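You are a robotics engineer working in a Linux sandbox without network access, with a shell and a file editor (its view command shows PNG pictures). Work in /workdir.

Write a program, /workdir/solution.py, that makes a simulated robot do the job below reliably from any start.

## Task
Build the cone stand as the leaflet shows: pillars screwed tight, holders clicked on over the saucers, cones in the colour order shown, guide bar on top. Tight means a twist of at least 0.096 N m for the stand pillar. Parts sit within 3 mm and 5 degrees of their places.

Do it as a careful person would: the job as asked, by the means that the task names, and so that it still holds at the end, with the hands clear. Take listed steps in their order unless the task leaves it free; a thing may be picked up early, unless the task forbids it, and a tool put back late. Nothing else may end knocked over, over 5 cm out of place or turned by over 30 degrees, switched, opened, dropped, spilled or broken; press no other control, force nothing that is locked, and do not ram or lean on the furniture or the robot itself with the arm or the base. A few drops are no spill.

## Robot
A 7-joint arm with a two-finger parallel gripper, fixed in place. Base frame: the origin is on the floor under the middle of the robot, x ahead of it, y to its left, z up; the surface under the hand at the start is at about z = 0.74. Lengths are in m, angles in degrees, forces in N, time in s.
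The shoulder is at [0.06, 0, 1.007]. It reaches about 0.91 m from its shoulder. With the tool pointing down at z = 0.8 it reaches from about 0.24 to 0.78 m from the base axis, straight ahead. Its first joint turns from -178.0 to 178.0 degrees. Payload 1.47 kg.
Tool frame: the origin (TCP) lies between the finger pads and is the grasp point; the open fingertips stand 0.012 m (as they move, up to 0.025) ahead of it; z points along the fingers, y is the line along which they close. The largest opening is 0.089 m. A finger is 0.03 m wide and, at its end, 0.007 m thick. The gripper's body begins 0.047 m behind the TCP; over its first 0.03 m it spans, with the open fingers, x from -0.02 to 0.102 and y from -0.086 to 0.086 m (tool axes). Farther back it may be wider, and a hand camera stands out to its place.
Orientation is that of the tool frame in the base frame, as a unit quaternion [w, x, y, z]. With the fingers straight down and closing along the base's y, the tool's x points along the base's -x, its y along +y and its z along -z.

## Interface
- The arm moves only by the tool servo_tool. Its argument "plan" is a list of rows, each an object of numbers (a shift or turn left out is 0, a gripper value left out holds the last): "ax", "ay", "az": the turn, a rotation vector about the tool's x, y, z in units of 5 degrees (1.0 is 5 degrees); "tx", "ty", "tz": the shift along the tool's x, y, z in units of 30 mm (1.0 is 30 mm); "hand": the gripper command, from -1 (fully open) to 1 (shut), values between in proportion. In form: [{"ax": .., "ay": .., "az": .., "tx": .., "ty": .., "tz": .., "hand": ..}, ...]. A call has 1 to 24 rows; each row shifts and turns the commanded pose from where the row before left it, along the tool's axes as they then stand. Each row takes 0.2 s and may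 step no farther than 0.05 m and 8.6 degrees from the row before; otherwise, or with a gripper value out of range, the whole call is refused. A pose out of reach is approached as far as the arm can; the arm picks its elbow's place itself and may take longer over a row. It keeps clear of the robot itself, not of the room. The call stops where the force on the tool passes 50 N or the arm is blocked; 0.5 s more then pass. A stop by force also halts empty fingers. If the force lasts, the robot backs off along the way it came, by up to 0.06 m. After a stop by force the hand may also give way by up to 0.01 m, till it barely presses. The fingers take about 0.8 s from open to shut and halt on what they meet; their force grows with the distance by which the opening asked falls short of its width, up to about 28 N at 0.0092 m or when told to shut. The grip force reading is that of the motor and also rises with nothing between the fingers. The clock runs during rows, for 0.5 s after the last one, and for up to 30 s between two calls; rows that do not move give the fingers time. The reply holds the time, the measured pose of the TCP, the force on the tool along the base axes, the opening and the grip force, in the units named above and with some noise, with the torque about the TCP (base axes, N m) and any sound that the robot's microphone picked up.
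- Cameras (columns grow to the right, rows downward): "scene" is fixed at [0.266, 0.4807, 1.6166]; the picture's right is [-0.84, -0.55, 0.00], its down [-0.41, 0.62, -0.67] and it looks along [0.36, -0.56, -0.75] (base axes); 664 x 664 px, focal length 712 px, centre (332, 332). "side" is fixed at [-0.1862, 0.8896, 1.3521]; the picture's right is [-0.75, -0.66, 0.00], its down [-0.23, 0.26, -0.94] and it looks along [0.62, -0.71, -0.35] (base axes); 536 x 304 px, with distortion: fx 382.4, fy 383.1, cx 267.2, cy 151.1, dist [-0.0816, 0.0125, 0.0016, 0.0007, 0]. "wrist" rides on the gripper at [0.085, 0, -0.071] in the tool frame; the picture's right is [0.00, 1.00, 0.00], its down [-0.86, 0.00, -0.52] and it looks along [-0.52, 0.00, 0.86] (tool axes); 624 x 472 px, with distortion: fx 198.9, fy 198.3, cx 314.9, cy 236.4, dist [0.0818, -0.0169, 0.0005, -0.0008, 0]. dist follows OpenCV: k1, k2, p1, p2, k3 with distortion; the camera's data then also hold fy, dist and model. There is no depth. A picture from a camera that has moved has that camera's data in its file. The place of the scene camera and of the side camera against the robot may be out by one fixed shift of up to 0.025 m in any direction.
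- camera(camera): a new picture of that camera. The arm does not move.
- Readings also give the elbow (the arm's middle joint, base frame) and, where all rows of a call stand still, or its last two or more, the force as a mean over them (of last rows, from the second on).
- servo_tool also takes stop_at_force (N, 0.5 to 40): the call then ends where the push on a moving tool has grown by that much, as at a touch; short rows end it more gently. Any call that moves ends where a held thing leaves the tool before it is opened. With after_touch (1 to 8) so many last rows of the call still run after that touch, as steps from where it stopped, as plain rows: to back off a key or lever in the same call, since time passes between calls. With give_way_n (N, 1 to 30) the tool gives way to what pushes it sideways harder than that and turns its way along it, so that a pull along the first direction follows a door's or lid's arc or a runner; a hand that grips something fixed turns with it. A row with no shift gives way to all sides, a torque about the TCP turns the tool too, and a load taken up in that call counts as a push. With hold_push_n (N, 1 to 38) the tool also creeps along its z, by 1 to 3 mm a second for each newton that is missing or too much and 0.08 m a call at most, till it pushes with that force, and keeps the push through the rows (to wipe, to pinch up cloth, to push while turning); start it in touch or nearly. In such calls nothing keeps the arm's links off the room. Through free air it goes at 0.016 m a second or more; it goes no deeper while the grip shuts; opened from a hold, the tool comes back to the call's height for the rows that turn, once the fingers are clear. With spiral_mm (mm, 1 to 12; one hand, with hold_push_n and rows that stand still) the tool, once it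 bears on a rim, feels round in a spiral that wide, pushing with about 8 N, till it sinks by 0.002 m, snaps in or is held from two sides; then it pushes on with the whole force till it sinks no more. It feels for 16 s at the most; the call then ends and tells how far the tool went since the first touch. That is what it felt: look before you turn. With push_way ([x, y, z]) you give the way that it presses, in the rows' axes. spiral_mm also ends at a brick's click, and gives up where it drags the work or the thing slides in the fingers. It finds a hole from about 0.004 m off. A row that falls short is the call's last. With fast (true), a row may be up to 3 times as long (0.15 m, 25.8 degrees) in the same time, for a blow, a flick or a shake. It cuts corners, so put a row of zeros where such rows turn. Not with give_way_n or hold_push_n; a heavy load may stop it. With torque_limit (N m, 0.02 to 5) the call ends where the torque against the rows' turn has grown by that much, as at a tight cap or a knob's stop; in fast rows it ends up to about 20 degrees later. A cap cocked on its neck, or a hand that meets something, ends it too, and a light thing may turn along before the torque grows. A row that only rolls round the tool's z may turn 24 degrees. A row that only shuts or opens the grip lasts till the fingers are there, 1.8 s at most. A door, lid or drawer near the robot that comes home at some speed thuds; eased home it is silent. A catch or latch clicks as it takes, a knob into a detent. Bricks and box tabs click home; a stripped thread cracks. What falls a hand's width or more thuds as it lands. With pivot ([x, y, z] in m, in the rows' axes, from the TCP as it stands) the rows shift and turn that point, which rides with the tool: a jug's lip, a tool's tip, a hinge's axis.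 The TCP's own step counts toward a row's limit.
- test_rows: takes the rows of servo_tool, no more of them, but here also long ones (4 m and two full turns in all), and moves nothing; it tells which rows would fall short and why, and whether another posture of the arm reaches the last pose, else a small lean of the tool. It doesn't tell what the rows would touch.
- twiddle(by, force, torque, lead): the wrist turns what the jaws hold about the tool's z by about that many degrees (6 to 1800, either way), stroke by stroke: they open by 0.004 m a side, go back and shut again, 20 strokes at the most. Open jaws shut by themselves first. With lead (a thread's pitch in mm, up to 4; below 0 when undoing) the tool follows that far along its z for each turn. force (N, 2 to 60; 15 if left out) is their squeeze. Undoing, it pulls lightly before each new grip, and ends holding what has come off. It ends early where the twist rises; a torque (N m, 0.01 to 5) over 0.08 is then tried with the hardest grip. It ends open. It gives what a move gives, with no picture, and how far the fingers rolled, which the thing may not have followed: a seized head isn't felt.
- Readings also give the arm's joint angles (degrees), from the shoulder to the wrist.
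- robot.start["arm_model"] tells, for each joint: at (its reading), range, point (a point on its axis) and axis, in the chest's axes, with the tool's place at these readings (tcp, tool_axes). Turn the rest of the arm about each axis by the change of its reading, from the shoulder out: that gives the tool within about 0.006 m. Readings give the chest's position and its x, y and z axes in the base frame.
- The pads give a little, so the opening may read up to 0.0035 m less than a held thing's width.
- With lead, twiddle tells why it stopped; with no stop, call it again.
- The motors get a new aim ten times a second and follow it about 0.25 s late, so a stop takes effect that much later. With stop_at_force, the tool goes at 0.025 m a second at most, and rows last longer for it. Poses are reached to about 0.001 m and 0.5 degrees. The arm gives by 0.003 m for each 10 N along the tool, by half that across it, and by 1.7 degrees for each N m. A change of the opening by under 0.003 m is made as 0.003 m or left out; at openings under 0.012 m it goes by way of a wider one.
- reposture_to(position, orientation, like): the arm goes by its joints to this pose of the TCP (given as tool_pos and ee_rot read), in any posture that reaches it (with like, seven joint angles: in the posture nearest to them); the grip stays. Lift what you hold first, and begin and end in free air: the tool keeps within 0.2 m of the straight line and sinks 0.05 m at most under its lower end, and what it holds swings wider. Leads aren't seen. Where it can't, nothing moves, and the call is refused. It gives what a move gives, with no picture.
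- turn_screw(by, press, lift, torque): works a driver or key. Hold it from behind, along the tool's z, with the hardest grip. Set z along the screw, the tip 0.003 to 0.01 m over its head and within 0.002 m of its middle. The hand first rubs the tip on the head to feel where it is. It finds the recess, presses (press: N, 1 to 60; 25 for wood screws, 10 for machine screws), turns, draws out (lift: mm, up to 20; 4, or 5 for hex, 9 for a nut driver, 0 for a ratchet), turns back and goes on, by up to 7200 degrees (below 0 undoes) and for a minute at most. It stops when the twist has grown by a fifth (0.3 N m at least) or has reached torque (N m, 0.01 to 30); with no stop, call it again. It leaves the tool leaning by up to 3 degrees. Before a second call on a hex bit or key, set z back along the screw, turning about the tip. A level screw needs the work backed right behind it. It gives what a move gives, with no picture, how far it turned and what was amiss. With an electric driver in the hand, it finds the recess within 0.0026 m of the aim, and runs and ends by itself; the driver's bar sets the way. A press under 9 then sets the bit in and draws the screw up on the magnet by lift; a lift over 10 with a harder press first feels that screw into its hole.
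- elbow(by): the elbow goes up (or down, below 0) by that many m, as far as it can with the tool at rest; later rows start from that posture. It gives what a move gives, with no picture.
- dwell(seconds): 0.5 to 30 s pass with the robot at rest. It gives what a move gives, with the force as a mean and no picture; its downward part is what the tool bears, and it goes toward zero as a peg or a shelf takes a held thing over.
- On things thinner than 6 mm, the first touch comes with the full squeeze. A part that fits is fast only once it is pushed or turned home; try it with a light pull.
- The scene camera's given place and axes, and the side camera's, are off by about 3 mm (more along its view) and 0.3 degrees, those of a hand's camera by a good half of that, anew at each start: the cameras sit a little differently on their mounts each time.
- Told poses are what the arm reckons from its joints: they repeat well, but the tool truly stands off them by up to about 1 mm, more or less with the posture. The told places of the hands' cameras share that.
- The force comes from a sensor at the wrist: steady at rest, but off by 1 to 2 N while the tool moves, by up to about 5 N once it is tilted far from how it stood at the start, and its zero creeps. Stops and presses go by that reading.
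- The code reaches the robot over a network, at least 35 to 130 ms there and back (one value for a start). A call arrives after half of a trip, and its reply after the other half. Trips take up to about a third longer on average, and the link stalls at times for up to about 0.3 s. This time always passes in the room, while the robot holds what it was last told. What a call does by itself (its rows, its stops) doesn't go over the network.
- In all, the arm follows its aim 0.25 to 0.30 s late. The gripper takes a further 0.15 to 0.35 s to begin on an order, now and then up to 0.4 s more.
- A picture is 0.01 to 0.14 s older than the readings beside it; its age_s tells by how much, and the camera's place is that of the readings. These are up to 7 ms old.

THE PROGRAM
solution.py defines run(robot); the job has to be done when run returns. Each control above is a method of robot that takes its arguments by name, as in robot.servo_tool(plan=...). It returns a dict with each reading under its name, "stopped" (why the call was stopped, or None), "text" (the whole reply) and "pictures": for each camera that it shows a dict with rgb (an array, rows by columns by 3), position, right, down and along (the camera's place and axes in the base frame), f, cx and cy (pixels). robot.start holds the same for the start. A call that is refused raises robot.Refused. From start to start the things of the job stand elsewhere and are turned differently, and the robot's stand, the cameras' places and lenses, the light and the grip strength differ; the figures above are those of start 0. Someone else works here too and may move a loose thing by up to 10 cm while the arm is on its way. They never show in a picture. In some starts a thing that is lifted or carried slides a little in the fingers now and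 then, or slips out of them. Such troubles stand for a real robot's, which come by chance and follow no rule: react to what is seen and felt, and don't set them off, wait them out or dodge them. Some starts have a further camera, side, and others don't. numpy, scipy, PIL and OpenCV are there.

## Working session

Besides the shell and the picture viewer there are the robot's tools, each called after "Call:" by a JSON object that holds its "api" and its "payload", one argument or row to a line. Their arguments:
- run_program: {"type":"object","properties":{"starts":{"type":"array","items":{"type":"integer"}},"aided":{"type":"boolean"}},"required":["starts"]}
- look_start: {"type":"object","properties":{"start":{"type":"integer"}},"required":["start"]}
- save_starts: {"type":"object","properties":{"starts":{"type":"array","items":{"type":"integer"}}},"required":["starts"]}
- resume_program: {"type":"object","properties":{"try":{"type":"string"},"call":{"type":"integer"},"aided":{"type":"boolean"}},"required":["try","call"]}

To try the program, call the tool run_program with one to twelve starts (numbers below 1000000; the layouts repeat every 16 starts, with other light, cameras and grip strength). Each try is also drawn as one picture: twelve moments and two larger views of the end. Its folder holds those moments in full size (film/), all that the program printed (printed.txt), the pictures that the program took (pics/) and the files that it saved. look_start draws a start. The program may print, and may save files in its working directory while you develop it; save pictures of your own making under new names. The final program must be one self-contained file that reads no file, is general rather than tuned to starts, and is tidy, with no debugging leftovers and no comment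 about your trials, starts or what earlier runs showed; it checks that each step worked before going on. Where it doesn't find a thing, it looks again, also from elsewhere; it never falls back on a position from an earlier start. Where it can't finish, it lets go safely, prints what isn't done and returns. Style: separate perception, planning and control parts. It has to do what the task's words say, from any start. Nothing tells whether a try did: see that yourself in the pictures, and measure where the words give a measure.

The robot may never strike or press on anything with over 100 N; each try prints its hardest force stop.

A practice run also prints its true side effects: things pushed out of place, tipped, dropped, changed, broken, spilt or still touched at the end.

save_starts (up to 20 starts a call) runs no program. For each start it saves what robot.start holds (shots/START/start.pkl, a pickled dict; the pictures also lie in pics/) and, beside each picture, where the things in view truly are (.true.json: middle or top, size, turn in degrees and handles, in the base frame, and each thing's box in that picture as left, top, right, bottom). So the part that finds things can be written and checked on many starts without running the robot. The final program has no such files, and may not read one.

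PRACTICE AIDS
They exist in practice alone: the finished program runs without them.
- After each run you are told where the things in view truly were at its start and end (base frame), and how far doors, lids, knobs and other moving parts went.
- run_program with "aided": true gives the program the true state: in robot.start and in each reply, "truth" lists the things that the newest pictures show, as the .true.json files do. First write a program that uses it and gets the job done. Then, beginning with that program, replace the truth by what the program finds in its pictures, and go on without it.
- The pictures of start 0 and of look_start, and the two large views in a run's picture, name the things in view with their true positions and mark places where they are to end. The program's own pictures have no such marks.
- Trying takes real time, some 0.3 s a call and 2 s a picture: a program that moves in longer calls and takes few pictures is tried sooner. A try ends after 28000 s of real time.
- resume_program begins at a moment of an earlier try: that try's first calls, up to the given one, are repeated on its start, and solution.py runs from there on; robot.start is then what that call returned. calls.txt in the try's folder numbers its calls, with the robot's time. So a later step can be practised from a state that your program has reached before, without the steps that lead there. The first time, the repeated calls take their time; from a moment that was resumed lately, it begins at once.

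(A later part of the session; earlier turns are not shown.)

```bash
cd /workdir; sed -n 1,345p src/d_perception.py
```

```text
# ======================================================================================
# Perception
# ======================================================================================

# Mean and spread of (greenness, log red/blue, log brightness), each less that of the table.
PALETTE = {
    "table": ((0.0, 0.0, 0.0), (0.018, 0.09, 0.35)),
    "wood": ((-0.037, 0.50, 0.25), (0.022, 0.12, 0.35)),
    "white": ((-0.085, 0.14, 0.65), (0.02, 0.08, 0.22)),
    "grey": ((-0.097, 0.02, 0.0), (0.02, 0.07, 0.25)),
    "black": ((-0.105, 0.09, -0.9), (0.03, 0.11, 0.25)),
    "cloth": ((-0.11, -0.29, 0.0), (0.025, 0.08, 0.45)),
    "teal": ((0.23, -0.62, -0.3), (0.07, 0.16, 0.4)),
    "red": ((-0.23, 1.15, -0.1), (0.06, 0.22, 0.4)),
    "yellow": ((0.29, 1.3, 0.1), (0.09, 0.22, 0.4))}
CONTRASTS = np.float32([[-1.5, 3.0, -1.5], [1.2, 0.0, -1.2], [1 / 3, 1 / 3, 1 / 3]])
FLAT = (0.0003, 0.1)  # slack of a thing that rests on a level surface
COARSE = (0.006, 0.004, 0.003, 0.002, 0.001, 0.001)  # how far edges are sought, round by round
FINE = (0.002, 0.0015, 0.001, 0.001)
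CELL = 0.004
GRID_X, GRID_Y = np.arange(0.2, 1.0, CELL), np.arange(-0.72, 0.72, CELL)


def log_colours(rgb):
    red, green, blue = cv2.split(np.log(cv2.GaussianBlur(np.float32(rgb), (0, 0), 0.7) + 4))
    return cv2.merge([green - (red + blue) / 2, red - blue, (red + green + blue) / 3])


def sample(image, pixels):
    """Bilinear values of an image at an array of (column, row) places."""
    shape = pixels.shape[:-1]
    flat = np.float32(pixels).reshape(-1, 2)
    padded = np.zeros((-(-max(len(flat), 1) // 512) * 512, 2), np.float32)
    padded[:len(flat)] = flat
    values = cv2.remap(image, padded.reshape(-1, 512, 2), None, cv2.INTER_LINEAR,
                       borderMode=cv2.BORDER_REPLICATE)
    return values.reshape(len(padded), -1)[:len(flat)].reshape(shape + image.shape[2:])


class Camera:
    """The wrist camera: its lens, the error of its mount and its colour cast."""

    def __init__(self, picture, tool):
        self.size = picture["rgb"].shape[1::-1]
        self.focal = np.array([picture["f"], picture.get("fy", picture["f"])])
        self.centre = np.array([picture["cx"], picture["cy"]]) - 0.5  # of pixel middles
        self.distortion = np.array(picture.get("dist", np.zeros(5)), float)
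        self.mount = inverse(tool) @ self.told_pose(picture)
        self.error = np.eye(4)
        self.table_colour = None
        matrix = np.array([[self.focal[0], 0, self.centre[0]], [0, self.focal[1], self.centre[1]],
                           [0, 0, 1]])
        pixels = np.float64(np.dstack(np.meshgrid(*map(np.arange, self.size))))
        flat = cv2.undistortPoints(pixels.reshape(-1, 1, 2), matrix, self.distortion)
        self.rays = unit(np.dstack([flat.reshape(pixels.shape), np.ones(pixels.shape[:2])]))
        self.masks = {}

    @staticmethod
    def told_pose(picture):
        return pose(picture["position"], np.transpose([picture[k] for k in ("right", "down", "along")]))

    def project(self, points):
        """Pixels of points in the camera's frame, and whether they fall in the picture."""
        depth = np.maximum(points[..., 2], 1e-4)
        x, y = np.clip(points[..., 0] / depth, -9, 9), np.clip(points[..., 1] / depth, -9, 9)
        k1, k2, p1, p2, k3 = self.distortion
        r2 = x * x + y * y
        radial = 1 + r2 * (k1 + r2 * (k2 + r2 * k3))
        pixels = np.stack([x * radial + 2 * p1 * x * y + p2 * (r2 + 2 * x * x),
                           y * radial + 2 * p2 * x * y + p1 * (r2 + 2 * y * y)], axis=-1)
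        pixels = pixels * self.focal + self.centre
        inside = np.all((pixels > 3) & (pixels < np.array(self.size) - 4), axis=-1)
        return pixels, inside & (r2 < 3.5) & (points[..., 2] > 0.02)

    def free_of_hand(self, opening):
        """1 where the hand does not block the picture."""
        key = round(opening / 0.002)
        if key not in self.masks:
            spheres = hand_spheres(key * 0.002)[:-len(CAMERA_BODY)]
            centres = apply(inverse(self.mount @ self.error), spheres[:, :3])
            ranges = np.linalg.norm(centres, axis=1)
            limits = np.sqrt(1 - np.minimum((spheres[:, 3] + 0.003) / ranges, 1) ** 2)
            free = np.all(self.rays[1::4, 1::4] @ unit(centres).T < limits, axis=-1)
            self.masks[key] = cv2.resize(np.float32(free), self.size)
        return self.masks[key]

    def balance(self, colours, free):
        """The table's colour in this picture; the table is the widest greenish area."""
        pixels = cv2.blur(colours, (5, 5))[::4, ::4][free[::4, ::4] > 0.5]
        if self.table_colour is None:
            counts, *edges = np.histogram2d(*pixels[:, :2].T, (60, 60), ((-0.1, 0.3), (-0.6, 0.6)))
            counts = ndimage.gaussian_filter(counts, 1.5)
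            rivals = np.argwhere((counts == ndimage.maximum_filter(counts, 7))
                                 & (counts > 0.25 * counts.max()))
            peak = max(rivals, key=lambda cell: cell[0] - 0.3 * cell[1])
            self.table_colour = np.array([edges[0][peak[0]], edges[1][peak[1]], 0.0])
            chroma_follows = True
        else:
            chroma_follows = False
        table = pixels[np.all(np.abs(pixels - self.table_colour)[:, :2] < (0.025, 0.1), axis=1)]
        if len(table) > 300:
            first = 0 if chroma_follows else 2
            self.table_colour[first:] = np.median(table, axis=0)[first:]
        return np.float32(self.table_colour)


class View:
    """One wrist picture, with each pixel's likelihood of each colour of the palette."""

    def __init__(self, camera, picture, tcp, opening):
        self.camera, self.rgb, self.opening = camera, picture["rgb"], opening
        self.tool = pose(tcp, camera.told_pose(picture)[:3, :3] @ camera.mount[:3, :3].T)
        self.free = camera.free_of_hand(opening)
        colours = log_colours(self.rgb)
        colours -= camera.balance(colours, self.free)
        self.contrast = cv2.transform(cv2.GaussianBlur(np.float32(self.rgb), (0, 0), 0.6), CONTRASTS)
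        smooth = cv2.GaussianBlur(colours, (0, 0), 0.8)
        odds = {}
        for name, (mean, spread) in PALETTE.items():
            misfit = cv2.transform(np.square((smooth - np.float32(mean)) / np.float32(spread)),
                                   np.ones((1, 3), np.float32))
            odds[name] = 1 / np.square(np.square(1 + misfit / 6))
        total = sum(odds.values()) + np.float32(0.002)
        self.likely = {name: value / total for name, value in odds.items()}
        self.likely["plain"] = 1 - sum(self.likely[name] for name in CONE_COLOURS + ("cloth", "black"))
        self.cues = {}

    @property
    def pose(self):
        return self.tool @ self.camera.mount @ self.camera.error

    def project(self, points):
        """Pixels of points in the base frame, and whether the hand leaves them in sight."""
        pixels, inside = self.camera.project(apply(inverse(self.pose), points))
        return pixels, inside & (sample(self.free, pixels) > 0.5)

    def leave_out(self, thing):
        """Marks the pixels that a thing covers as blocked."""
        self.free = self.free.copy()
        for solid in thing.kind.solids:
            points = apply(inverse(self.pose) @ thing.pose, np.vstack([solid.corners, solid.edge_points]))
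            pixels, inside = self.camera.project(points)
            if inside.any():
                hull = cv2.convexHull(np.int32(pixels[inside].round()))
                cv2.fillConvexPoly(self.free, hull, 0.0)
                cv2.polylines(self.free, [hull], True, 0.0, 9)

    def evidence(self, cue):
        """Per pixel: above 0 if it shows the cue, below 0 if it shows bare ground instead."""
        if cue not in self.cues and cue == "upright edges":
            self.cues[cue] = self.between_upright_edges()
        elif cue not in self.cues:
            ground = sum(self.likely[name] for name in ("table", "wood") if name != cue)
            self.cues[cue] = self.likely[cue] - 1.5 * ground
        return self.cues[cue]

    def between_upright_edges(self):
        """Evidence for a shiny post, which has no colour of its own: edges on both sides."""
        rays, project = self.camera.rays, self.camera.project
        pixels = project(rays)[0]
        way = np.float32(unit(project(rays + 0.01 * self.pose[2, :3])[0] - pixels))
        side = way[..., ::-1] * np.float32((1, -1))
        streaks = sum(sample(self.contrast, pixels + k * way) for k in range(-6, 7, 2)) / 7
        across, along = (np.linalg.norm(sample(image, pixels + step) - sample(image, pixels - step), axis=-1)
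                         for image, step in ((streaks, side), (cv2.blur(self.contrast, (3, 3)), way)))
        edges = np.clip((across - 1.5 * along) / (streaks[..., 2] + 8) / 0.05 - 0.4, 0, 1)
        left, right = (np.max([sample(edges, pixels + sign * k * side) for k in range(0, 15, 2)], axis=0)
                       for sign in (-1, 1))
        return 1.5 * np.minimum(left, right) * (self.likely["plain"] - self.likely["white"]) - 0.3


class Slices:
    """Evidence of several views, merged on level grids over the table."""

    def __init__(self, views):
        self.views, self.lookups, self.maps = views, {}, {}
        self.cells = np.dstack(np.meshgrid(GRID_X, GRID_Y, [0.0], indexing="ij"))

    def at(self, cue, height):
        if height not in self.lookups:
            projected = [view.project(self.cells + UP * (TABLE + height)) for view in self.views]
            self.lookups[height] = [(np.float32(pixels), seen) for pixels, seen in projected]
        if (cue, height) not in self.maps:
            lookups = self.lookups[height]
            total = sum(sample(view.evidence(cue), pixels) * seen
                        for view, (pixels, seen) in zip(self.views, lookups))
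            count = sum(np.float32(seen) for _, seen in lookups)
            self.maps[cue, height] = total / np.maximum(count, min(2, len(self.views)))
        return self.maps[cue, height]


@functools.lru_cache(maxsize=None)
def template(name, rest_index, yaw, height):
    """A kind's cross-section as a filter: its mean inside, less half the mean of a band round it."""
    kind = KINDS[name]
    frame = turn("z", yaw) @ kind.rests[rest_index].frame
    reach = int((np.abs(apply(frame, kind.solids[0].corners)[:, :2]).max() + 0.016) / CELL)
    steps = np.arange(-reach, reach + 1) * CELL
    cells = np.dstack(np.meshgrid(steps, steps, [height], indexing="ij"))
    inside = np.uint8(kind.solids[0].gap(apply(inverse(frame), cells)) < 0.0015)
    band = cv2.dilate(inside, cv2.getStructuringElement(cv2.MORPH_ELLIPSE, (7, 7))) - inside
    return np.float32(inside / max(inside.sum(), 1) - 0.5 * band / max(band.sum(), 1))


def search(kind, slices, limit):
    """The likeliest places of a kind, as (rest, pose on the table)."""
    found = []
    for index, rest in enumerate(kind.rests):
        scores = np.array([
            np.mean([cv2.filter2D(np.maximum(slices.at(rest.cue or kind.colour, height), -0.5), -1,
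                                  template(kind.name, index, yaw, height),
                                  borderType=cv2.BORDER_CONSTANT) for height in rest.slices], axis=0)
            for yaw in rest.yaws])
        best = scores.max(axis=0)
        peaks = np.argwhere((best == ndimage.maximum_filter(best, 9)) & (best > 0.2))
        for i, j in sorted(peaks, key=lambda cell: -best[tuple(cell)])[:limit]:
            place = shift(GRID_X[i], GRID_Y[j], TABLE) @ turn("z", rest.yaws[scores[:, i, j].argmax()])
            found.append((rest, place))
    return found


def outline(thing, view, others, with_rings=True):
    """The visible edge points of a thing, in pieces of (colour, points, ways, outward, on rim)."""
    eye = apply(inverse(thing.pose), view.pose[:3, 3])
    sight = unit(thing.middle - view.pose[:3, 3])
    nearby = [other for other in others if other is not thing and np.linalg.norm(
        np.cross(other.middle - thing.middle, sight)) < other.kind.radius + thing.kind.radius]
    blockers = [(inverse(other.pose) @ thing.pose, solid) for other in nearby for solid in other.kind.solids]

    def unhidden(points, keep, blockers):
        keep = np.flatnonzero(keep)
        keep = keep[view.project(apply(thing.pose, points[keep]))[1]]
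        for frame, blocker in blockers:
            starts = apply(frame, points[keep] + 0.004 * unit(eye - points[keep]))
            keep = keep[~blocker.hides(starts, apply(frame, eye), 0.001)]
        return keep

    pieces = []
    for solid in thing.kind.solids:
        if solid.colour is not None:
            points, faces = solid.edge_points, solid.edge_faces
            first, second = (np.sum(normals * unit(eye - points), axis=1) for normals in faces)
            rim = (first > 0) != (second > 0)
            own = [(np.eye(4), other) for other in thing.kind.solids if other is not solid]
            keep = unhidden(points, rim | (solid.edge_sharp & (first > 0.1) & (second > 0.1)), blockers + own)
            pieces.append((solid.colour, points[keep], solid.edge_ways[keep], (faces[0] + faces[1])[keep],
                           rim[keep]))
    for ring in thing.kind.rings if with_rings else ():
        towards = eye - ring.points
        keep = unhidden(ring.points, (unit(towards)[:, 2] > 0.35) & (np.linalg.norm(towards, axis=1) < 0.27),
                        blockers)
        pieces.append(("plain", ring.points[keep], ring.ways[keep], ring.outward[keep], keep < 0))
    return [piece for piece in pieces if len(piece[1])]


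def measure_edges(thing, view, pieces, reach):
    """Seeks each outline point's edge across the outline, about as far off as reach.

    Returns rows of: the miss in pixels, its weight, whether it is a rim point, and its
    derivatives by a small move of the thing (6) and of the camera (6).
    """
    frame = inverse(view.pose) @ thing.pose
    project, rows = view.camera.project, []
    for colour, points, ways, outward, rim in pieces:
        seen = apply(frame, points)
        pixels = project(seen)[0]
        slopes = np.stack([(project(seen + 1e-5 * axis)[0] - pixels) / 1e-5 for axis in np.eye(3)], -1)
        across = unit(np.einsum("nij,nj->ni", slopes, ways @ frame[:3, :3].T))[:, ::-1] * (1, -1)
        gain = np.einsum("ni,nij->nj", across, slopes)
        sign = np.where(np.sum(gain * (outward @ frame[:3, :3].T), axis=1) < 0, -1, 1)[:, None]
        across, gain = across * sign, gain * sign
        spread = np.clip(reach * np.linalg.norm(gain, axis=1), 1.2, 14)[:, None]
        span = int(2 * spread.max()) + 4
        steps = np.arange(-span, span + 0.1, 0.5)
        line = pixels[:, None] + steps[:, None] * across[:, None]
        sideways = across[:, None, ::-1] * (1, -1)
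        profile = sum(sample(view.contrast, line + k * sideways) for k in (-1.5, 0, 1.5)) / 3
        strength = np.linalg.norm(profile[:, 5:-3] - profile[:, 3:-5], axis=-1)
        strength /= profile[..., 2].mean(axis=1, keepdims=True) + 8
        steps, trust = steps[4:-4], np.ones_like(strength)
        own = sample(view.likely[colour], line)
        inner = np.maximum(own, np.roll(own, 4, axis=1)) if colour in CONE_COLOURS else own
        border = inner[:, :-8] - (0 if colour == "plain" else own[:, 8:])
        if colour == "grey":  # its shaded faces look black
            own = own + sample(view.likely["black"], line)
            border = np.maximum(border, own[:, :-8] - own[:, 8:])
        if colour == "black":  # it mirrors the colours round it, but stays darker than they are
            border = np.maximum(border, np.log((profile[:, 8:, 2] + 8) / (profile[:, :-8, 2] + 8)) - 0.2)
        trust[rim] = 0.15 + 0.85 * np.clip(border, 0, 1)[rim]
        peak = np.pad((strength[:, 1:-1] >= strength[:, :-2]) & (strength[:, 1:-1] > strength[:, 2:]),
                      ((0, 0), (1, 1)))
        merit = peak * trust * strength / (strength + 0.08) * (sample(view.free, line)[:, 4:-4] > 0.3)
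        best = np.clip((merit * np.exp(-0.5 * (steps / spread) ** 2)).argmax(axis=1), 1, len(steps) - 2)
        each = np.arange(len(best))
        before, top, after = (strength[each, best + k] for k in (-1, 0, 1))
        miss = steps[best] + np.clip(0.25 * (after - before) / (2 * top - before - after + 1e-9), -1, 1)
        own_gain = gain @ frame[:3, :3]
        weight = merit[each, best] / (1 + (miss / spread[:, 0] / 0.6) ** 2) * np.where(rim, 1, 0.5)
        underside = unit(outward) @ thing.pose[2, :3] < -0.6  # blurred by its own shadow
        rows.append(np.column_stack([
            miss, weight * np.where(underside, 0.4, 1), rim * np.where(underside, 0.4, 1),
            own_gain, np.cross(points - thing.kind.middle, own_gain), -gain, -np.cross(seen, gain)]))
    return np.vstack(rows) if rows else np.zeros((0, 15))


def stiffness(frame, places, angles, axes=np.eye(4)):
    """A prior on a pose, in its own axes, from its spreads along and about the given axes."""
    spreads = np.r_[places, np.radians(angles)]
    change = np.kron(np.eye(2), axes[:3, :3].T @ frame[:3, :3])
    return change.T @ np.diag(spreads ** -2) @ change


def resting_stiffness(thing, place=0.008, yaw=20.0):
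    height, tilt = thing.slack
    return stiffness(thing.pose, (place, place, height), (tilt, tilt, yaw))


def by_sides(facing):
    """How far each of some directions in a plane belongs to each of eight sides."""
    return np.maximum(facing @ np.transpose(lathe((1, 0), sides=8))[:2], 0) ** 4


def confirmed_share(rows, frame):
    """The share of a rim that meets edges, on the side where that is least."""
    rows = rows[rows[:, 2] > 0]
    overall = rows[:, 1].sum() / (rows[:, 2].sum() + 10)
    sides = by_sides(unit(rows[:, 3:6] @ frame[:2, :3].T))
    weakest = ((rows[:, 1] @ sides + 3 * overall) / (rows[:, 2] @ sides + 3)).min()
    return np.sqrt(overall * weakest)


def normal_equations(rows):
    """Least squares for one view's rows, allowing that blur swells or shrinks the whole rim."""
    weights = rows[:, 1] / (1 + len(rows) / 60)
    columns = np.c_[rows[:, 3:], rows[:, 0], rows[:, 2] > 0]
    sums = columns.T @ (columns * weights[:, None])
    sums -= np.outer(sums[-1], sums[-1]) / (sums[-1, -1] + 1.5)
    return sums[:12, :12], sums[:12, 12]


def fit(priors, views, others, reaches=COARSE, calibrate=False):
    """Moves things so that their outlines meet the edges in the views.

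    priors maps each thing to the stiffness with which it is tied to its present pose.
    With calibrate, the error of the camera's mount is fitted along with them.
```

```bash
cd /workdir; sed -n 346,668p src/d_perception.py
```

```text
    """
    things, camera = list(priors), views[0].camera
    size = 6 * len(things) + 6
    moved = np.zeros(size)
    moved[-6:] = *camera.error[:3, 3], *rotation_between(np.eye(4), camera.error)
    ties = np.zeros((size, size))
    for k, thing in enumerate(things):
        ties[6 * k:6 * k + 6, 6 * k:6 * k + 6] = priors[thing]
    ties[-6:, -6:] = stiffness(np.eye(4), [0.003] * 3, [0.2] * 3)
    free = slice(0, size if calibrate else size - 6)
    for step_count, reach in enumerate(reaches):
        if step_count % 2 == 0:
            outlines = {thing: [outline(thing, view, others, reach <= 0.003) for view in views]
                        for thing in things}
        normal, pull = ties.copy(), -ties @ moved
        for k, thing in enumerate(things):
            per_view = [measure_edges(thing, view, pieces, reach)
                        for view, pieces in zip(views, outlines[thing])]
            index = np.r_[6 * k:6 * k + 6, size - 6:size]
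            for rows in per_view:
                more_normal, more_pull = normal_equations(rows)
                normal[np.ix_(index, index)] += more_normal
                pull[index] += more_pull
            rows = np.vstack(per_view)
            thing.match = confirmed_share(rows, thing.pose)
            thing.support = rows[:, 1].sum() / (len(rows) + 10)
        step = np.zeros(size)
        step[free] = np.linalg.solve(normal[free, free], pull[free])
        moved += step
        for k, thing in enumerate(things):
            middle = pose(thing.kind.middle)
            thing.pose = nudged(thing.pose @ middle, step[6 * k:6 * k + 6]) @ inverse(middle)
        camera.error = nudged(camera.error, step[-6:])


def best_fit(thing, trials, views, others):
    """Fits copies of a thing from trials of (pose, prior, reaches); the first has the benefit of doubt."""
    others = [other for other in others if other is not thing]
    copies = [Thing(thing.kind, frame, slack=thing.slack) for frame, _, _ in trials]
    for copy, (_, prior, reaches) in zip(copies, trials):
        fit({copy: prior}, views, others, reaches)
    return max(copies, key=lambda copy: copy.support * (1.2 if copy is copies[0] else 1.0))


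def in_sight(thing, view):
    return view.project(apply(thing.pose, thing.kind.solids[0].edge_points))[1].mean()


def bare_rim(thing, view, others):
    """How much of a thing's rim has bare ground just inside it: overall, and on the worst side."""
    pieces = [piece for piece in outline(thing, view, others, False) if piece[0] == thing.kind.colour]
    if not pieces or thing.kind.colour == "plain":
        return 0.0, 0.0
    _, points, _, outward, rim = pieces[0]
    inner, outer = (view.project(apply(thing.pose, points + depth * unit(outward)))[0]
                    for depth in (-0.005, 0.008))
    bare = sample(view.likely["table"] + view.likely["wood"], inner)
    if thing.kind.colour == "white":  # white outside of the rim is as wrong
        bare = np.maximum(bare, sample(view.likely["white"], outer))
    sides = by_sides(unit(outer - inner)) * rim[:, None]
    return bare @ rim / (rim.sum() + 3), (bare @ sides / (sides.sum(axis=0) + 2)).max()


def is_shown(thing, view, others):
    """Whether a view from near by shows the thing at its pose."""
    rows = measure_edges(thing, view, outline(thing, view, others), FINE[-1])
    match = confirmed_share(rows, thing.pose)
    if thing.kind.colour in CONE_COLOURS + ("plain",):  # their rims take on the ground's colour
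        return match > (0.15 if thing.kind.colour == "plain" else 0.12)
    return match > (0.15 if thing.kind.plate else 0.085) and bare_rim(thing, view, others)[1] < 0.5


def best_views(thing, views, count=4):
    """The views that show the thing from nearest by."""
    seeing = [view for view in views if in_sight(thing, view) > 0.3]
    return sorted(seeing, key=lambda view: np.linalg.norm(view.pose[:3, 3] - thing.middle))[:count]


def clashes(thing, others):
    """Whether the thing would take up the same room as one of the others."""
    middle = thing.kind.solids[0].corners.mean(axis=0)
    core = apply(thing.pose, np.vstack([middle, (thing.kind.solids[0].corners + middle) / 2]))
    return any(other.kind.solids[0].gap(apply(inverse(other.pose), core)).min() < -0.002
               for other in others if other.kind.colour != "wood" or thing.kind.colour == "wood")


def level_under(point, things):
    """The height of the table, a board or the base under a point."""
    spot = np.array([point[0], point[1], TABLE + 0.004])
    plates = [thing.kind.solids[0] for thing in things if thing.kind.plate and thing.gap(spot) < 0]
    return TABLE + max((plate.corners[:, 2].max() for plate in plates), default=0.0)


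def laid_flat(thing, level):
    """The pose nearest to the thing's in which it rests on a level surface."""
    swing = min((tilt - thing.tilt for tilt in thing.kind.level_tilts), key=abs)
    hinge = unit(np.cross(UP, thing.pose[:3, 2])) * np.radians(swing)
    frame = pose(thing.middle, cv2.Rodrigues(hinge)[0] @ thing.pose[:3, :3]) @ pose(-thing.kind.middle)
    return shift(z=level - apply(frame, thing.kind.corners)[:, 2].min()) @ frame


def propped_poses(saucer, things):
    """The poses nearest to a saucer's in which it leans on the edge of a board or of the base."""
    radius, foot = saucer.kind.corners[:, 0].max(), saucer.pose[:3, 3]
    for plate in (thing for thing in things if thing.kind.plate):
        solid = plate.kind.solids[0]
        gaps = solid.normals @ apply(inverse(plate.pose), foot) + solid.offsets
        side = np.argmax(gaps - np.abs(solid.normals[:, 2]))
        if -0.005 < gaps[side] < radius:
            tilt = np.arctan2(solid.corners[:, 2].max(), max(gaps[side], 0) + radius)
            downhill = bearing(plate.pose[:3, :3] @ solid.normals[side])
            yield (shift(*foot[:2], TABLE + radius * np.sin(tilt)) @ turn("z", downhill)
                   @ turn("y", np.degrees(tilt)))


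def settle(thing, views, others):
    """Takes the thing to rest on what is under it, unless the views speak against that."""
    level = level_under(thing.middle, others) if thing.kind.loose else TABLE
    flat = Thing(thing.kind, laid_flat(thing, level), slack=FLAT)
    corners = apply(flat.pose, thing.kind.corners) + 0.004 * UP
    sunk = thing.kind.loose and any(other.gap(corners).min() < -0.002
                                    for other in others if not other.kind.loose)
    rests = [flat] if abs(flat.middle[2] - thing.middle[2]) < 0.006 and not sunk else []
    if thing.kind.name == "saucer":
        rests += [Thing(thing.kind, frame, slack=(0.0005, 1.0)) for frame in propped_poses(thing, others)]
    for rest in rests:
        fit({rest: resting_stiffness(rest)}, views, others, reaches=(0.003, 0.002, 0.001, 0.001))
    best = max(rests, key=lambda rest: rest.match, default=thing)
    if best.match > 0.9 * thing.match or not thing.kind.loose:
        thing.pose, thing.match, thing.slack = best.pose, best.match, best.slack


def find(kind, count, slices, known, earlier=()):
    """Up to count things of a kind, apart from the known things. Earlier poses serve as hints."""
    seeds = [(1.0, rest, place) for rest, place in search(kind, slices, 2 * count + 1)]
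    if kind.name == "pillar":
        seeds += [(1.4, kind.rests[0], board.pose @ shift(*peg))
                  for board in known if board.kind.name == "pillar board" for peg in PEGS]
    starts = [(favour, Thing(kind, place @ turn("z", flip) @ rest.frame, slack=rest.slack), known)
              for favour, rest, place in seeds for flip in rest.flips]
    unmounted = [thing for thing in known if thing.seat is None]  # a part may sit over mounted ones
    starts += [(1.1, Thing(kind, thing.pose, slack=thing.slack), unmounted) for thing in earlier]
    trials = []
    for favour, thing, rivals in starts:
        views = best_views(thing, slices.views)
        if views and not clashes(thing, rivals):
            fit({thing: resting_stiffness(thing)}, views, known)
            if thing.match > kind.least_match and not clashes(thing, rivals):
                trials.append((favour * thing.match, thing, views))
    found = []
    for _, thing, views in sorted(trials, key=lambda trial: -trial[0]):
        if len(found) < count and not clashes(thing, found):
            settle(thing, views, known)
            found.append(thing)
    return found


def lettering_in_front(base, views):
    """Whether the base's lettering lies along its frame's -y edge rather than along its +y edge."""
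    strip = np.dstack(np.meshgrid(np.arange(-0.1, 0.1, 0.001), np.arange(0.041, 0.048, 0.001), [BASE_TOP]))
    ink = []
    for side in (-1, 1):
        wiggles = []
        for view in best_views(base, views):
            pixels, seen = view.project(apply(base.pose, strip * (1, side, 1)))
            shades = np.log(sample(view.contrast[..., 2], pixels) + 4)
            wiggles.append(np.abs(shades[:, 2:] - shades[:, :-2])[seen[:, 2:] & seen[:, :-2]])
        ink.append(np.median(np.concatenate(wiggles)))
    return ink[0] > ink[1]


def read_colour_order(leaflet, views):
    """The cones' colours from left to right in the leaflet's drawing of the finished stand."""
    panel = np.dstack(np.meshgrid(np.arange(0.005, 0.097, 0.001), np.arange(0.04, 0.095, 0.001), [0.0]))
    amounts = np.zeros((len(CONE_COLOURS),) + panel.shape[:2])
    for view in views:
        pixels, seen = view.project(apply(leaflet.pose @ LEAFLET_FACE, panel))
        if seen.all():
            amounts += [sample(view.likely[colour], pixels) for colour in CONE_COLOURS]
    columns = ndimage.gaussian_filter1d(amounts.sum(axis=1), 4, axis=1)
    places = columns.argmax(axis=1)
    if columns.max(axis=1).min() < 3 or np.diff(np.sort(places)).min() < 10:
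        return None
    return [CONE_COLOURS[k] for k in np.argsort(places)]


class Scene:
    """What is known of the things on the table and in the hand."""

    def __init__(self):
        self.things = []
        self.held, self.in_tool = None, None
        self.doubted = []  # places at which a thing seemed to be gone
        self.bare_table = self.cloth_height = np.zeros((len(GRID_X), len(GRID_Y)))

    def one(self, name):
        return next((thing for thing in self.things if thing.kind.name == name), None)

    def loose(self, name):
        return [thing for thing in self.things if thing.kind.name == name and thing.seat is None]

    def mounted(self, name=None):
        return [thing for thing in self.things
                if thing.seat is not None and name in (None, thing.kind.name)]

    def missing(self):
        return [kind.name for kind in KINDS.values()
                if sum(thing.kind is kind for thing in self.things) < kind.count]

    def take_stock(self, views):
        """Finds anew every thing that is neither mounted nor held."""
        slices, known = Slices(views), []
        held = [self.held] if self.held else []
        for kind in KINDS.values():
            count = kind.count - sum(thing.kind is kind for thing in self.mounted() + held)
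            earlier = [thing for thing in self.loose(kind.name) if thing is not self.held]
            found = find(kind, count, slices, known, earlier) if count else []
            if earlier and not kind.loose:
                for thing in found:
                    turned = earlier[0].pose[:3, 0] @ thing.pose[:3, 0] < 0 and kind.plate
                    earlier[0].pose = thing.pose @ turn("z", 180 * turned)
                found = earlier
            known += found
            if kind.name == "base":
                self.follow_base()
                known += self.mounted()
        self.things = known + held
        self.bare_table = slices.at("table", 0.0) > 0.3
        self.cloth_height = np.max([height * (slices.at("cloth", height) > 0.5)
                                    for height in (0.012, 0.026, 0.04, 0.055)], axis=0)

    def calibrate(self, views):
        """Fits the camera's mount on the large flat things, and tells the base's front."""
        plates = [thing for thing in self.things if thing.kind.plate]
        for _ in range(2):
            for thing in plates:
                thing.pose = laid_flat(thing, TABLE)
            priors = {thing: resting_stiffness(thing) for thing in plates}
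            fit(priors, views, self.things, calibrate=True)
        base = self.one("base")
        if not lettering_in_front(base, views):
            base.pose = base.pose @ turn("z", 180)

    def follow_base(self):
        for thing in self.mounted():
            thing.pose = self.one("base").pose @ thing.seat

    def doubt(self, thing):
        """Notes that a thing seems gone; False if it seemed so before and was found there again."""
        first = all(np.linalg.norm(thing.middle - place) > 0.005 for place in self.doubted)
        self.doubted.append(thing.middle)
        return first

    def moved_part(self, view):
        """A loose part whose place now shows bare ground, or None."""
        for part in self.things:
            if part.kind.loose and part.seat is None and part is not self.held:
                if bare_rim(part, view, self.things)[0] > 0.85 and self.doubt(part):
                    return part
        return None

    def adopt(self, thing, fitted, view):
        """Gives a thing its fitted pose, unless the view leaves a doubt that it is still there."""
        others = [other for other in self.things if other is not thing]
        if not is_shown(fitted, view, others) and self.doubt(thing):
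            return False
        thing.pose, thing.match = fitted.pose, fitted.match
        return True

    def track_base(self, views):
        """Fits the base anew from close views; False if the last one does not show it there."""
        base = self.one("base")
        trial = base.pose, resting_stiffness(base, 0.005, 10.0), COARSE
        shown = self.adopt(base, best_fit(base, [trial], views, self.things), views[-1])
        self.follow_base()
        return shown

    def refine(self, part, views):
        """Fits a loose part anew from close views; False if the last one does not show it there."""
        height, tilt = np.minimum(part.slack, (0.0015, 6.0))
        frames = [part.pose] + [shift(*offset) @ part.pose for offset in lathe((0.005, 0), sides=4)]
        trials = [(frame, stiffness(frame, (0.003, 0.003, height), (tilt, tilt, 8.0)), FINE)
                  for frame in frames]
        return self.adopt(part, best_fit(part, trials, views, self.things), views[-1])

    def confirm_seated(self, part, seat, view):
        """Whether a part that was let go is seen on its seat, rather than beside or over it."""
        seated = self.one("base").pose @ seat
        trial = seated, stiffness(seated, (0.0015, 0.0015, 0.0005), (0.5, 0.5, 1.0)), FINE
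        best = best_fit(part, [trial], [view], self.things)
        part.match, part.slack = best.match, (0.003, 6.0)
        others = [other for other in self.things if other is not part]
        return is_shown(best, view, others) and distance(best.pose, seated) < 0.004

    def grasp(self, part, tool):
        """Notes a part as held; the pads have centred it and squared it up between them."""
        frame = inverse(tool) @ part.pose @ pose(part.kind.middle)
        way = frame[:3, 0 if part.kind.name == "bar" else 2]
        if abs(way[1]) < 0.7:
            swing = np.cross(way, unit(way * (1, 0, 1)))
        else:
            swing = np.cross(way, (0, np.sign(way[1]), 0))
        centred = pose(frame[:3, 3] * (1, 0, 1), cv2.Rodrigues(swing)[0] @ frame[:3, :3])
        self.held, self.in_tool = part, centred @ pose(-part.kind.middle)

    def release(self, tool):
        self.held.pose = tool @ self.in_tool
        self.held = None

    def track_held(self, view):
        """Checks the held part's pose in the tool: it can slide and swing between the pads."""
        held, tool = self.held, view.tool
        pads = shift(z=fingertip_reach(view.opening) - 0.008)
        slips = [shift(x, 0, z) for x, z in ((0, -0.004), (0, 0.004), (0, 0.009), (-0.004, 0), (0.004, 0))]
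        slips += [pads @ turn("y", angle) @ inverse(pads) for angle in (-8, 8)]
        frame = tool @ self.in_tool
        firm = stiffness(frame, (0.0003, 0.0003, 0.0003), (0.2, 0.3, 0.2), tool)
        slack = stiffness(frame, (0.003, 0.0003, 0.004), (0.5, 6.0, 0.5), tool)
        trials = [(frame, firm, FINE[2:]), (frame, slack, COARSE), (frame, slack, FINE)]
        trials += [(tool @ slip @ self.in_tool, slack, FINE) for slip in slips]
        best = best_fit(held, trials, [view], self.things)
        held.pose, held.match, held.support = best.pose, best.match, best.support
        self.in_tool = inverse(tool) @ held.pose
```

```bash
cd /workdir; cat src/e_planning.py
```

```text
# ======================================================================================
# Planning
# ======================================================================================

LEAST_GAP = 0.0012
TRAVEL_GAP = 0.018
SEAT_HEIGHTS = {"pillar": BASE_TOP, "saucer": BASE_TOP, "holder": 0.020, "cone": 0.020,
                "bar": BASE_TOP + PILLAR_SHOULDER}
ENTRY_HEIGHTS = {"pillar": STUD_TOP, "saucer": SPINDLE_TOP, "holder": SPINDLE_TOP, "cone": 0.070,
                 "bar": BASE_TOP + PILLAR_LENGTH}


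def family(kind):
    return kind.name.split()[-1]


@dataclass(eq=False)
class Grip:
    """A way to hold a part: its pose in the tool, and its width between the pads."""
    in_tool: np.ndarray
    width: float
    cost: float
    mounts: bool = False  # fit for putting the part on the base
    stands: bool = False  # fit for standing the part on its foot


def across(height, lean, offset, depth, width):
    """A part's pose in the tool with its axis across the closing direction.

    The axis leans that much from the fingers; its point at that height lies at that
    offset from the middle of the pads and at that depth behind the fingertips.
    """
    return shift(offset, 0, fingertip_reach(width) - depth) @ turn("y", 180 + lean) @ shift(z=-height)


def both_ways(*values):
    return sorted({sign * value for value in values for sign in (1, -1)})


def side_grips(height, width, depths):
    """Grips for a round part that lies on its side."""
    return [Grip(across(height, lean, offset, depth, width), width,
                 40 * (max(depths) - depth) + 25 * abs(offset) + abs(abs(lean) - 50) / 150 + 0.1 * (lean > 0),
                 stands=abs(lean) <= 62)
            for lean in both_ways(42, 52, 62, 80, 96, 112, 126, 140) for offset in both_ways(0, 0.007)
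            for depth in depths]


@functools.lru_cache(maxsize=None)
def grips_for(name, upright):
    leans = both_ways(0, 7, 13, 20)
    if name == "saucer":
        return [Grip(across(0.012, lean, offset, depth, 0.058), 0.058,
                     150 * (0.009 - depth) + 30 * abs(offset) + abs(lean) / 40, True, True)
                for lean in leans for offset in both_ways(0, 0.007) for depth in (0.006, 0.0075, 0.009)]
    if name == "holder" and upright:
        return [Grip(across(0.05, lean, offset, 0.024, 0.029), 0.029,
                     30 * abs(offset) + abs(lean) / 30, abs(lean) <= 20, True)
                for lean in leans + both_ways(35) for offset in both_ways(0, 0.005)]
    if name == "holder":
        lengthwise = [Grip(shift(offset, 0, fingertip_reach(0.05) - depth) @ turn("x", 90) @ shift(z=-0.025),
                           0.05, 0.5 + 60 * (0.008 - depth) + 25 * abs(offset))
                      for offset in both_ways(0, 0.007) for depth in (-0.004, 0.002, 0.008)]
        return side_grips(0.027, 0.031, (0.004, 0.007, 0.011)) + lengthwise
    if name == "cone" and upright:
        return [Grip(across(0.066, lean, 0, 0.006, 0.045), 0.045, abs(lean) / 30, abs(lean) <= 30, True)
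                for lean in leans + both_ways(30, 40, 50)]
    if name == "cone":
        return side_grips(0.06, 0.047, (0.005, 0.01, 0.016))
    if name == "pillar" and upright:
        return [Grip(across(0.145, lean, 0, 0.025, 0.017), 0.017, abs(lean) / 15, True)
                for lean in leans + both_ways(30)]
    if name == "pillar":
        return [Grip(across(0.1, lean, offset, depth, 0.018), 0.018, 100 * (0.006 - depth) + abs(lean) / 60, True)
                for lean in both_ways(60, 75, 90) for offset in both_ways(0, 0.007) for depth in (0.003, 0.006)]
    return [Grip(across(0.008, lean, 0, depth, 0.02), 0.02, 80 * (0.011 - depth) + abs(lean) / 20, True)
            for lean in leans for depth in (0.006, 0.008, 0.011)]


def spins_of(thing):
    """The turns about its own axis that leave a part as it is, for the fingers."""
    if thing.kind.name == "bar":
        return 0, 180
    return range(0, 360, 60 if thing.kind.name == "pillar" and thing.tilt < 45 else 15)


def squared_up(thing):
    """The thing's pose; for a round one, spun so that its y axis is level."""
    if not thing.kind.round:
        return thing.pose
    axis = thing.pose[:3, 2]
    lean = axis if thing.tilt > 1 else thing.middle - SHOULDER
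    return pose(thing.pose[:3, 3]) @ turn("z", bearing(lean)) @ turn("y", thing.tilt if thing.tilt > 1 else 0)


def spun_like(part, frame):
    """The part's pose, spun about its own axis to come nearest to the given frame."""
    if part.kind.round:
        swing = np.cross(frame[:3, 2], part.pose[:3, 2])
        return pose(part.pose[:3, 3], cv2.Rodrigues(swing)[0] @ frame[:3, :3])
    return min((part.pose @ turn("z", spin) for spin in spins_of(part)),
               key=lambda spun: np.linalg.norm(rotation_between(frame, spun)))


def carried_spheres(kind, in_tool):
    """A row of spheres that covers a held part, in the tool frame."""
    sizes = np.ptp(kind.corners, axis=0)
    longest = np.argmax(sizes)
    steps = np.linspace(-0.45, 0.45, 2 + int(sizes[longest] / 0.02))[:, None] * sizes * np.eye(3)[longest]
    radius = np.sort(sizes)[1] / 2 + 0.002
    return np.c_[apply(in_tool, kind.middle + steps * (kind.name != "saucer")), np.full(len(steps), radius)]


@dataclass
class Move:
    """Take a part in a grip and bring it to its seat, or to a better resting pose."""
    part: Thing
    grip: Grip
    pick: np.ndarray
    opening: float
    seat: np.ndarray
    goals: tuple  # resting poses with their costs; None if the part goes to its seat
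    cost: float
    origin: np.ndarray = None  # where the part lay when it was taken
    failures: int = 0


class Planner:
    def __init__(self, scene):
        self.scene = scene
        self.setbacks = []  # tool poses at which something went wrong

    # ----- clearances -----

    def gaps(self, tools, spheres, skip=()):
        """For each tool pose, the least gap to the ground and to the other things."""
        arm, _, reachable, _ = arm_posture(tools)
        centres = np.einsum("nij,sj->nsi", tools[:, :3, :3], spheres[:, :3]) + tools[:, None, :3, 3]
        centres = np.concatenate([centres, arm[..., :3]], axis=1)
        radii = np.r_[spheres[:, 3], arm[0, :, 3]]
        ground = np.where(reachable, (centres[..., 2] - radii).min(axis=1) - TABLE, -1.0)
        things = np.full(len(tools), 0.05)
        for thing in self.scene.things:
            live = np.flatnonzero(np.minimum(ground, things) > 0)
            if thing in skip or thing is self.scene.held or not len(live):
                continue
            local = apply(inverse(thing.pose), centres[live])
            low, high = thing.kind.corners.min(axis=0), thing.kind.corners.max(axis=0)
            near = np.maximum(low - local, local - high).max(axis=-1) - radii < 0.03
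            gap = np.full(near.shape, np.inf)
            gap[near] = np.min([solid.gap(local[near]) for solid in thing.kind.solids], axis=0)
            least = ground if thing.kind.colour == "wood" else things
            least[live] = np.minimum(least[live], (gap - radii).min(axis=1))
        return ground, things

    def cloth_depth(self, tools, spheres):
        centres = np.einsum("nij,sj->nsi", tools[:, :3, :3], spheres[:, :3]) + tools[:, None, :3, 3]
        cells = (centres[..., 1::-1] - (GRID_Y[0], GRID_X[0])) / CELL
        heights = sample(np.float32(self.scene.cloth_height), cells)
        return np.where(heights > 0, TABLE + heights - centres[..., 2] + spheres[:, 3], 0).max(axis=1).clip(0)

    def costs(self, tools, width, opening, part):
        """How awkward each tool pose is, with the fingers anywhere from width to opening."""
        tools = np.array(tools)
        lean = np.degrees(np.arccos(np.clip(-tools[:, 2, 2], -1, 1)))
        costs = np.full(len(tools), np.inf)
        raised = arm_posture(shift(z=0.04) @ tools)
        usable = np.flatnonzero((lean < 65) & raised.reachable
                                & (np.abs(raised.last_joint) < LAST_JOINT_RANGE))
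        if len(usable):
            tools = tools[usable]
            spheres = np.vstack([hand_spheres(opening), finger_spheres(round(width, 3))])
            ground, things = self.gaps(tools, spheres, [part])
            cost = (0.4 * np.exp(-ground.clip(0) / 0.002) + 3 * np.exp(-things.clip(0) / 0.004)
                    + 25 * self.cloth_depth(tools, spheres) + (lean[usable] / 70) ** 2
                    + raised.strain[usable])
            for setback in self.setbacks:
                cost += 1.5 * np.exp(-np.sum(np.square((tools - setback)[:, :3] / (0.4, 0.4, 0.2, 0.03)), axis=(1, 2)))
            costs[usable] = np.where(np.minimum(ground, things) > LEAST_GAP, cost, np.inf)
        return costs

    # ----- picking and placing -----

    def picks(self, part, grips):
        """For each grip, the best (cost, tool pose, opening) at which to take the part."""
        frames = np.array([squared_up(part) @ turn("z", spin) for spin in spins_of(part)])
        best = {}
        for width in {grip.width for grip in grips}:
            group = [grip for grip in grips if grip.width == width]
            tools = np.array([frames @ inverse(grip.in_tool) for grip in group])
            sideways = np.abs(tools[..., 2, 1])
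            for play, extra in ((0.02, 0.0), (0.011, 0.4)):
                costs = self.costs(tools.reshape(-1, 4, 4), width, width + play, part).reshape(sideways.shape)
                for grip, row, poses in zip(group, costs + extra + 1.5 * sideways, tools):
                    if row.min() < best.get(grip, (np.inf,))[0]:
                        best[grip] = (row.min(), poses[row.argmin()], width + play)
        return best

    def best_goal(self, part, grip, in_tool, goals, extras, near=None):
        """The least awkward end pose for a part in a grip, as (cost, pose); near is a tool pose to keep to."""
        tools = np.array(goals) @ inverse(in_tool)
        costs = self.costs(tools, grip.width, grip.width + 0.012, part) + extras
        if near is not None:
            costs += np.linalg.norm((tools - near)[:, :3] * (0.5, 0.5, 0.5, 3), axis=(1, 2))
        return costs.min(), goals[costs.argmin()]

    def goal_of(self, move, near=None):
        """Where the held part is to end, as it now sits in the fingers; None if there is no room."""
        goals = move.goals or self.seat_goals(move.part, move.seat)
        if not goals[0]:
            return None
        cost, goal = self.best_goal(move.part, move.grip, self.scene.in_tool, *goals, near)
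        return goal if np.isfinite(cost) else None

    def seat_goals(self, part, seat):
        spins = (0, 180) if part.kind.name == "bar" else range(0, 360, 15)
        return [self.scene.one("base").pose @ seat @ turn("z", spin) for spin in spins], 0.0

    def free_spots(self, part, count=3):
        """Places on the bare table with room all round, not far from the part."""
        room = ndimage.distance_transform_edt(ndimage.binary_closing(self.scene.bare_table, iterations=2)) * CELL
        spots = []
        for radius, azimuth in itertools.product(np.arange(0.3, 0.62, 0.04), range(-70, 71, 7)):
            spot = around_shoulder(radius, azimuth, TABLE)[:3, 3]
            cell = np.round((spot[:2] - (GRID_X[0], GRID_Y[0])) / CELL).astype(int)
            if 0 <= cell[0] < len(GRID_X) and 0 <= cell[1] < len(GRID_Y):
                column = spot + np.outer((0.004, 0.015, 0.05), UP)
                clear = min([room[tuple(cell)]] + [thing.gap(column).min() for thing in self.scene.things
                                                   if thing is not part])
                if clear > part.kind.radius + 0.012:
                    away = np.linalg.norm(spot - part.middle)
                    spots.append((8 * max(0.11 - clear, 0) + 0.8 * away + 2 * abs(radius - 0.42), spot))
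        chosen = []
        for cost, spot in sorted(spots, key=lambda entry: entry[0]):
            if len(chosen) < count and all(np.linalg.norm(spot - other) > 0.1 for _, other in chosen):
                chosen.append((cost, spot))
        return chosen

    def standing_goals(self, part):
        entries = [(pose(spot) @ turn("z", spin), cost)
                   for cost, spot in self.free_spots(part) for spin in range(0, 360, 30)]
        return [goal for goal, _ in entries], np.array([cost for _, cost in entries])

    def lying_goals(self, part):
        """Poses on the side from which the part can be stood up next."""
        grips = [grip for grip in grips_for(family(part.kind), False) if grip.stands]
        entries = []
        for (cost, spot), heading in itertools.product(self.free_spots(part, 2), range(0, 360, 45)):
            ghost = Thing(part.kind, pose(spot) @ turn("z", heading) @ turn("y", 90) @ pose(-part.kind.middle))
            frame = laid_flat(ghost, TABLE)
            tools = [frame @ turn("z", spin) @ inverse(grip.in_tool) for grip in grips[::5] for spin in (0, 180)]
            cost += self.costs(tools, grips[0].width, grips[0].width + 0.02, part).min()
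            entries += [(frame @ turn("z", spin), cost) for spin in range(0, 360, 45)]
        return [goal for goal, _ in entries], np.array([cost for _, cost in entries])

    def goals_after_failure(self, move):
        """Where a held part is to go now. After two failures it is put back, to be taken anew."""
        part = move.part
        if move.failures % 3 == 2 and part.kind.name != "pillar":
            return [move.origin @ turn("z", spin) for spin in spins_of(part)], 0.0
        if move.goals:
            return self.standing_goals(part) if move.grip.stands else self.lying_goals(part)
        return None

    def plan(self, part, seat):
        """The next move that brings a part towards its seat, or None."""
        upright = part.tilt < 45
        picks = self.picks(part, grips_for(family(part.kind), upright))
        ranked = sorted(picks, key=lambda grip: picks[grip][0] + grip.cost)
        options = [(0.0, lambda grip: grip.mounts, None), (1.5, lambda grip: grip.stands, self.standing_goals)]
        if not upright and part.kind.round:
            options.append((3.7, lambda grip: True, self.lying_goals))
        best = None
        for toll, suits, resting_goals in options:
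            goals = None
            for grip in filter(suits, ranked):
                cost = toll + grip.cost + picks[grip][0]
                if best and cost >= best.cost:
                    break
                goals = goals or (resting_goals(part) if resting_goals else self.seat_goals(part, seat))
                if not goals[0]:
                    break
                cost += self.best_goal(part, grip, grip.in_tool, *goals)[0]
                if cost < (best.cost if best else np.inf):
                    best = Move(part, grip, *picks[grip][1:], seat, resting_goals and goals, cost)
        return best

    def screwing_pose(self, pillar):
        """The tool straight over a pillar, with the last joint in the middle of its range."""
        top = pose(pillar.pose[:3, 3]) @ turn("z", bearing(pillar.middle - SHOULDER) + 180)
        return top @ inverse(across(0.145, 0, 0, 0.025, 0.017))

    def press_pose(self, seated, holder):
        """A tool pose with the shut fingertips bearing on the middle of a seated holder's top."""
        top = pose(apply(seated, (0, 0, 0.05)))
        ways = [(lean, offset) for lean in both_ways(0, 6, 12, 18, 24)
                for offset in ((-0.007, 0, 0.007) if lean == 0 else (0.015 * np.sign(lean),))]
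        entries = [(top @ turn("z", spin) @ inverse(across(0, lean, offset, 0, 0)), abs(lean) / 30 + 30 * abs(offset))
                   for lean, offset in ways for spin in range(0, 360, 15)]
        costs = self.costs([tool for tool, _ in entries], 0, 0, holder) + [cost for _, cost in entries]
        return entries[costs.argmin()][0] if np.isfinite(costs.min()) else None

    # ----- travel -----

    def route(self, start, goal, opening):
        """Legs of tool poses from start to goal: up, across on the lowest clear way, and down."""
        spheres = hand_spheres(opening)
        if self.scene.held:
            spheres = np.vstack([spheres, carried_spheres(self.scene.held.kind, self.scene.in_tool)])
        options = []
        for height, inward, straighten in itertools.product(np.arange(0.8, 1.2, 0.025),
                                                            (1.0, 0.62, 0.52, 0.42, 0.32), (False, True)):
            if height >= min(start[2, 3], goal[2, 3]) - 0.025:
                ends = [lifted(end, height) for end in (start, goal)]
                vias = [drawn_in(end, max(height, end[2, 3]), inward, straighten) for end in ends]
                stops = [start, ends[0], *vias, ends[1], goal]
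                options.append((sum(map(distance, stops, stops[1:])) + 0.5 * height + 0.4 * straighten, stops))
        for margin in (TRAVEL_GAP, TRAVEL_GAP / 3):
            for _, stops in sorted(options, key=lambda option: option[0]):
                legs = [sweep(a, b) for a, b in zip(stops, stops[1:])]
                poses = np.array([stops[1]] + legs[1] + legs[2] + legs[3])
                if (np.abs(np.diff(arm_posture(poses).last_joint)) < 40).all():
                    clear = np.minimum(*self.gaps(poses, spheres)) - self.cloth_depth(poses, spheres)
                    if (clear > margin).all():
                        return [leg for leg in legs if leg]
        return None


def lifted(tool, height):
    """The pose raised straight up towards a height, as far as the arm reaches."""
    poses = np.array([shift(z=rise) @ tool for rise in np.linspace(0, max(height - tool[2, 3], 0), 9)])
    return poses[max(np.cumprod(arm_posture(poses[1:]).reachable).sum(), 0)]


def drawn_in(tool, height, radius, straighten):
    """The pose at that height, drawn in to at most that far from the shoulder's axis."""
    own_radius, azimuth, _, twist, *swing = polar(tool)
    return from_polar(min(own_radius, radius), azimuth, height, twist, *np.multiply(swing, not straighten))


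def polar(tool):
    """Radius and azimuth about the shoulder, height, and twist and swing against that azimuth."""
    outward = tool[:2, 3] - SHOULDER[:2]
    local = turn("z", -bearing(outward))[:3, :3] @ tool[:3, :3]
    swing = unit(np.cross(-UP, local[:, 2])) * np.radians(angle_between(-UP, local[:, 2]))
    twist = bearing(cv2.Rodrigues(-swing)[0] @ local[:, 0])
    return np.array([np.linalg.norm(outward), bearing(outward), tool[2, 3], twist, *swing])


def from_polar(radius, azimuth, height, twist, *swing):
    lean = pose(rotation=cv2.Rodrigues(np.array(swing))[0])
    return around_shoulder(radius, azimuth, height) @ lean @ pointing(twist)


def sweep(start, goal):
    """Poses from start (left out) to goal, on a way that keeps the arm's posture."""
    first, last = polar(start), polar(goal)
    change = np.abs(last - first)
    way = np.linalg.norm([change[0], np.radians(change[1]) * max(first[0], last[0]), change[2]])
    angle = abs(last[1] - first[1] + last[3] - first[3]) + np.degrees(np.linalg.norm(change[4:]))
    angle += change[1] * max(np.linalg.norm(first[4:]), np.linalg.norm(last[4:]))
    count = int(np.ceil(max(way / 0.028, angle / 7.0) - 1e-3))
    return [from_polar(*step) for step in np.linspace(first, last, count + 1)[1:]]
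```

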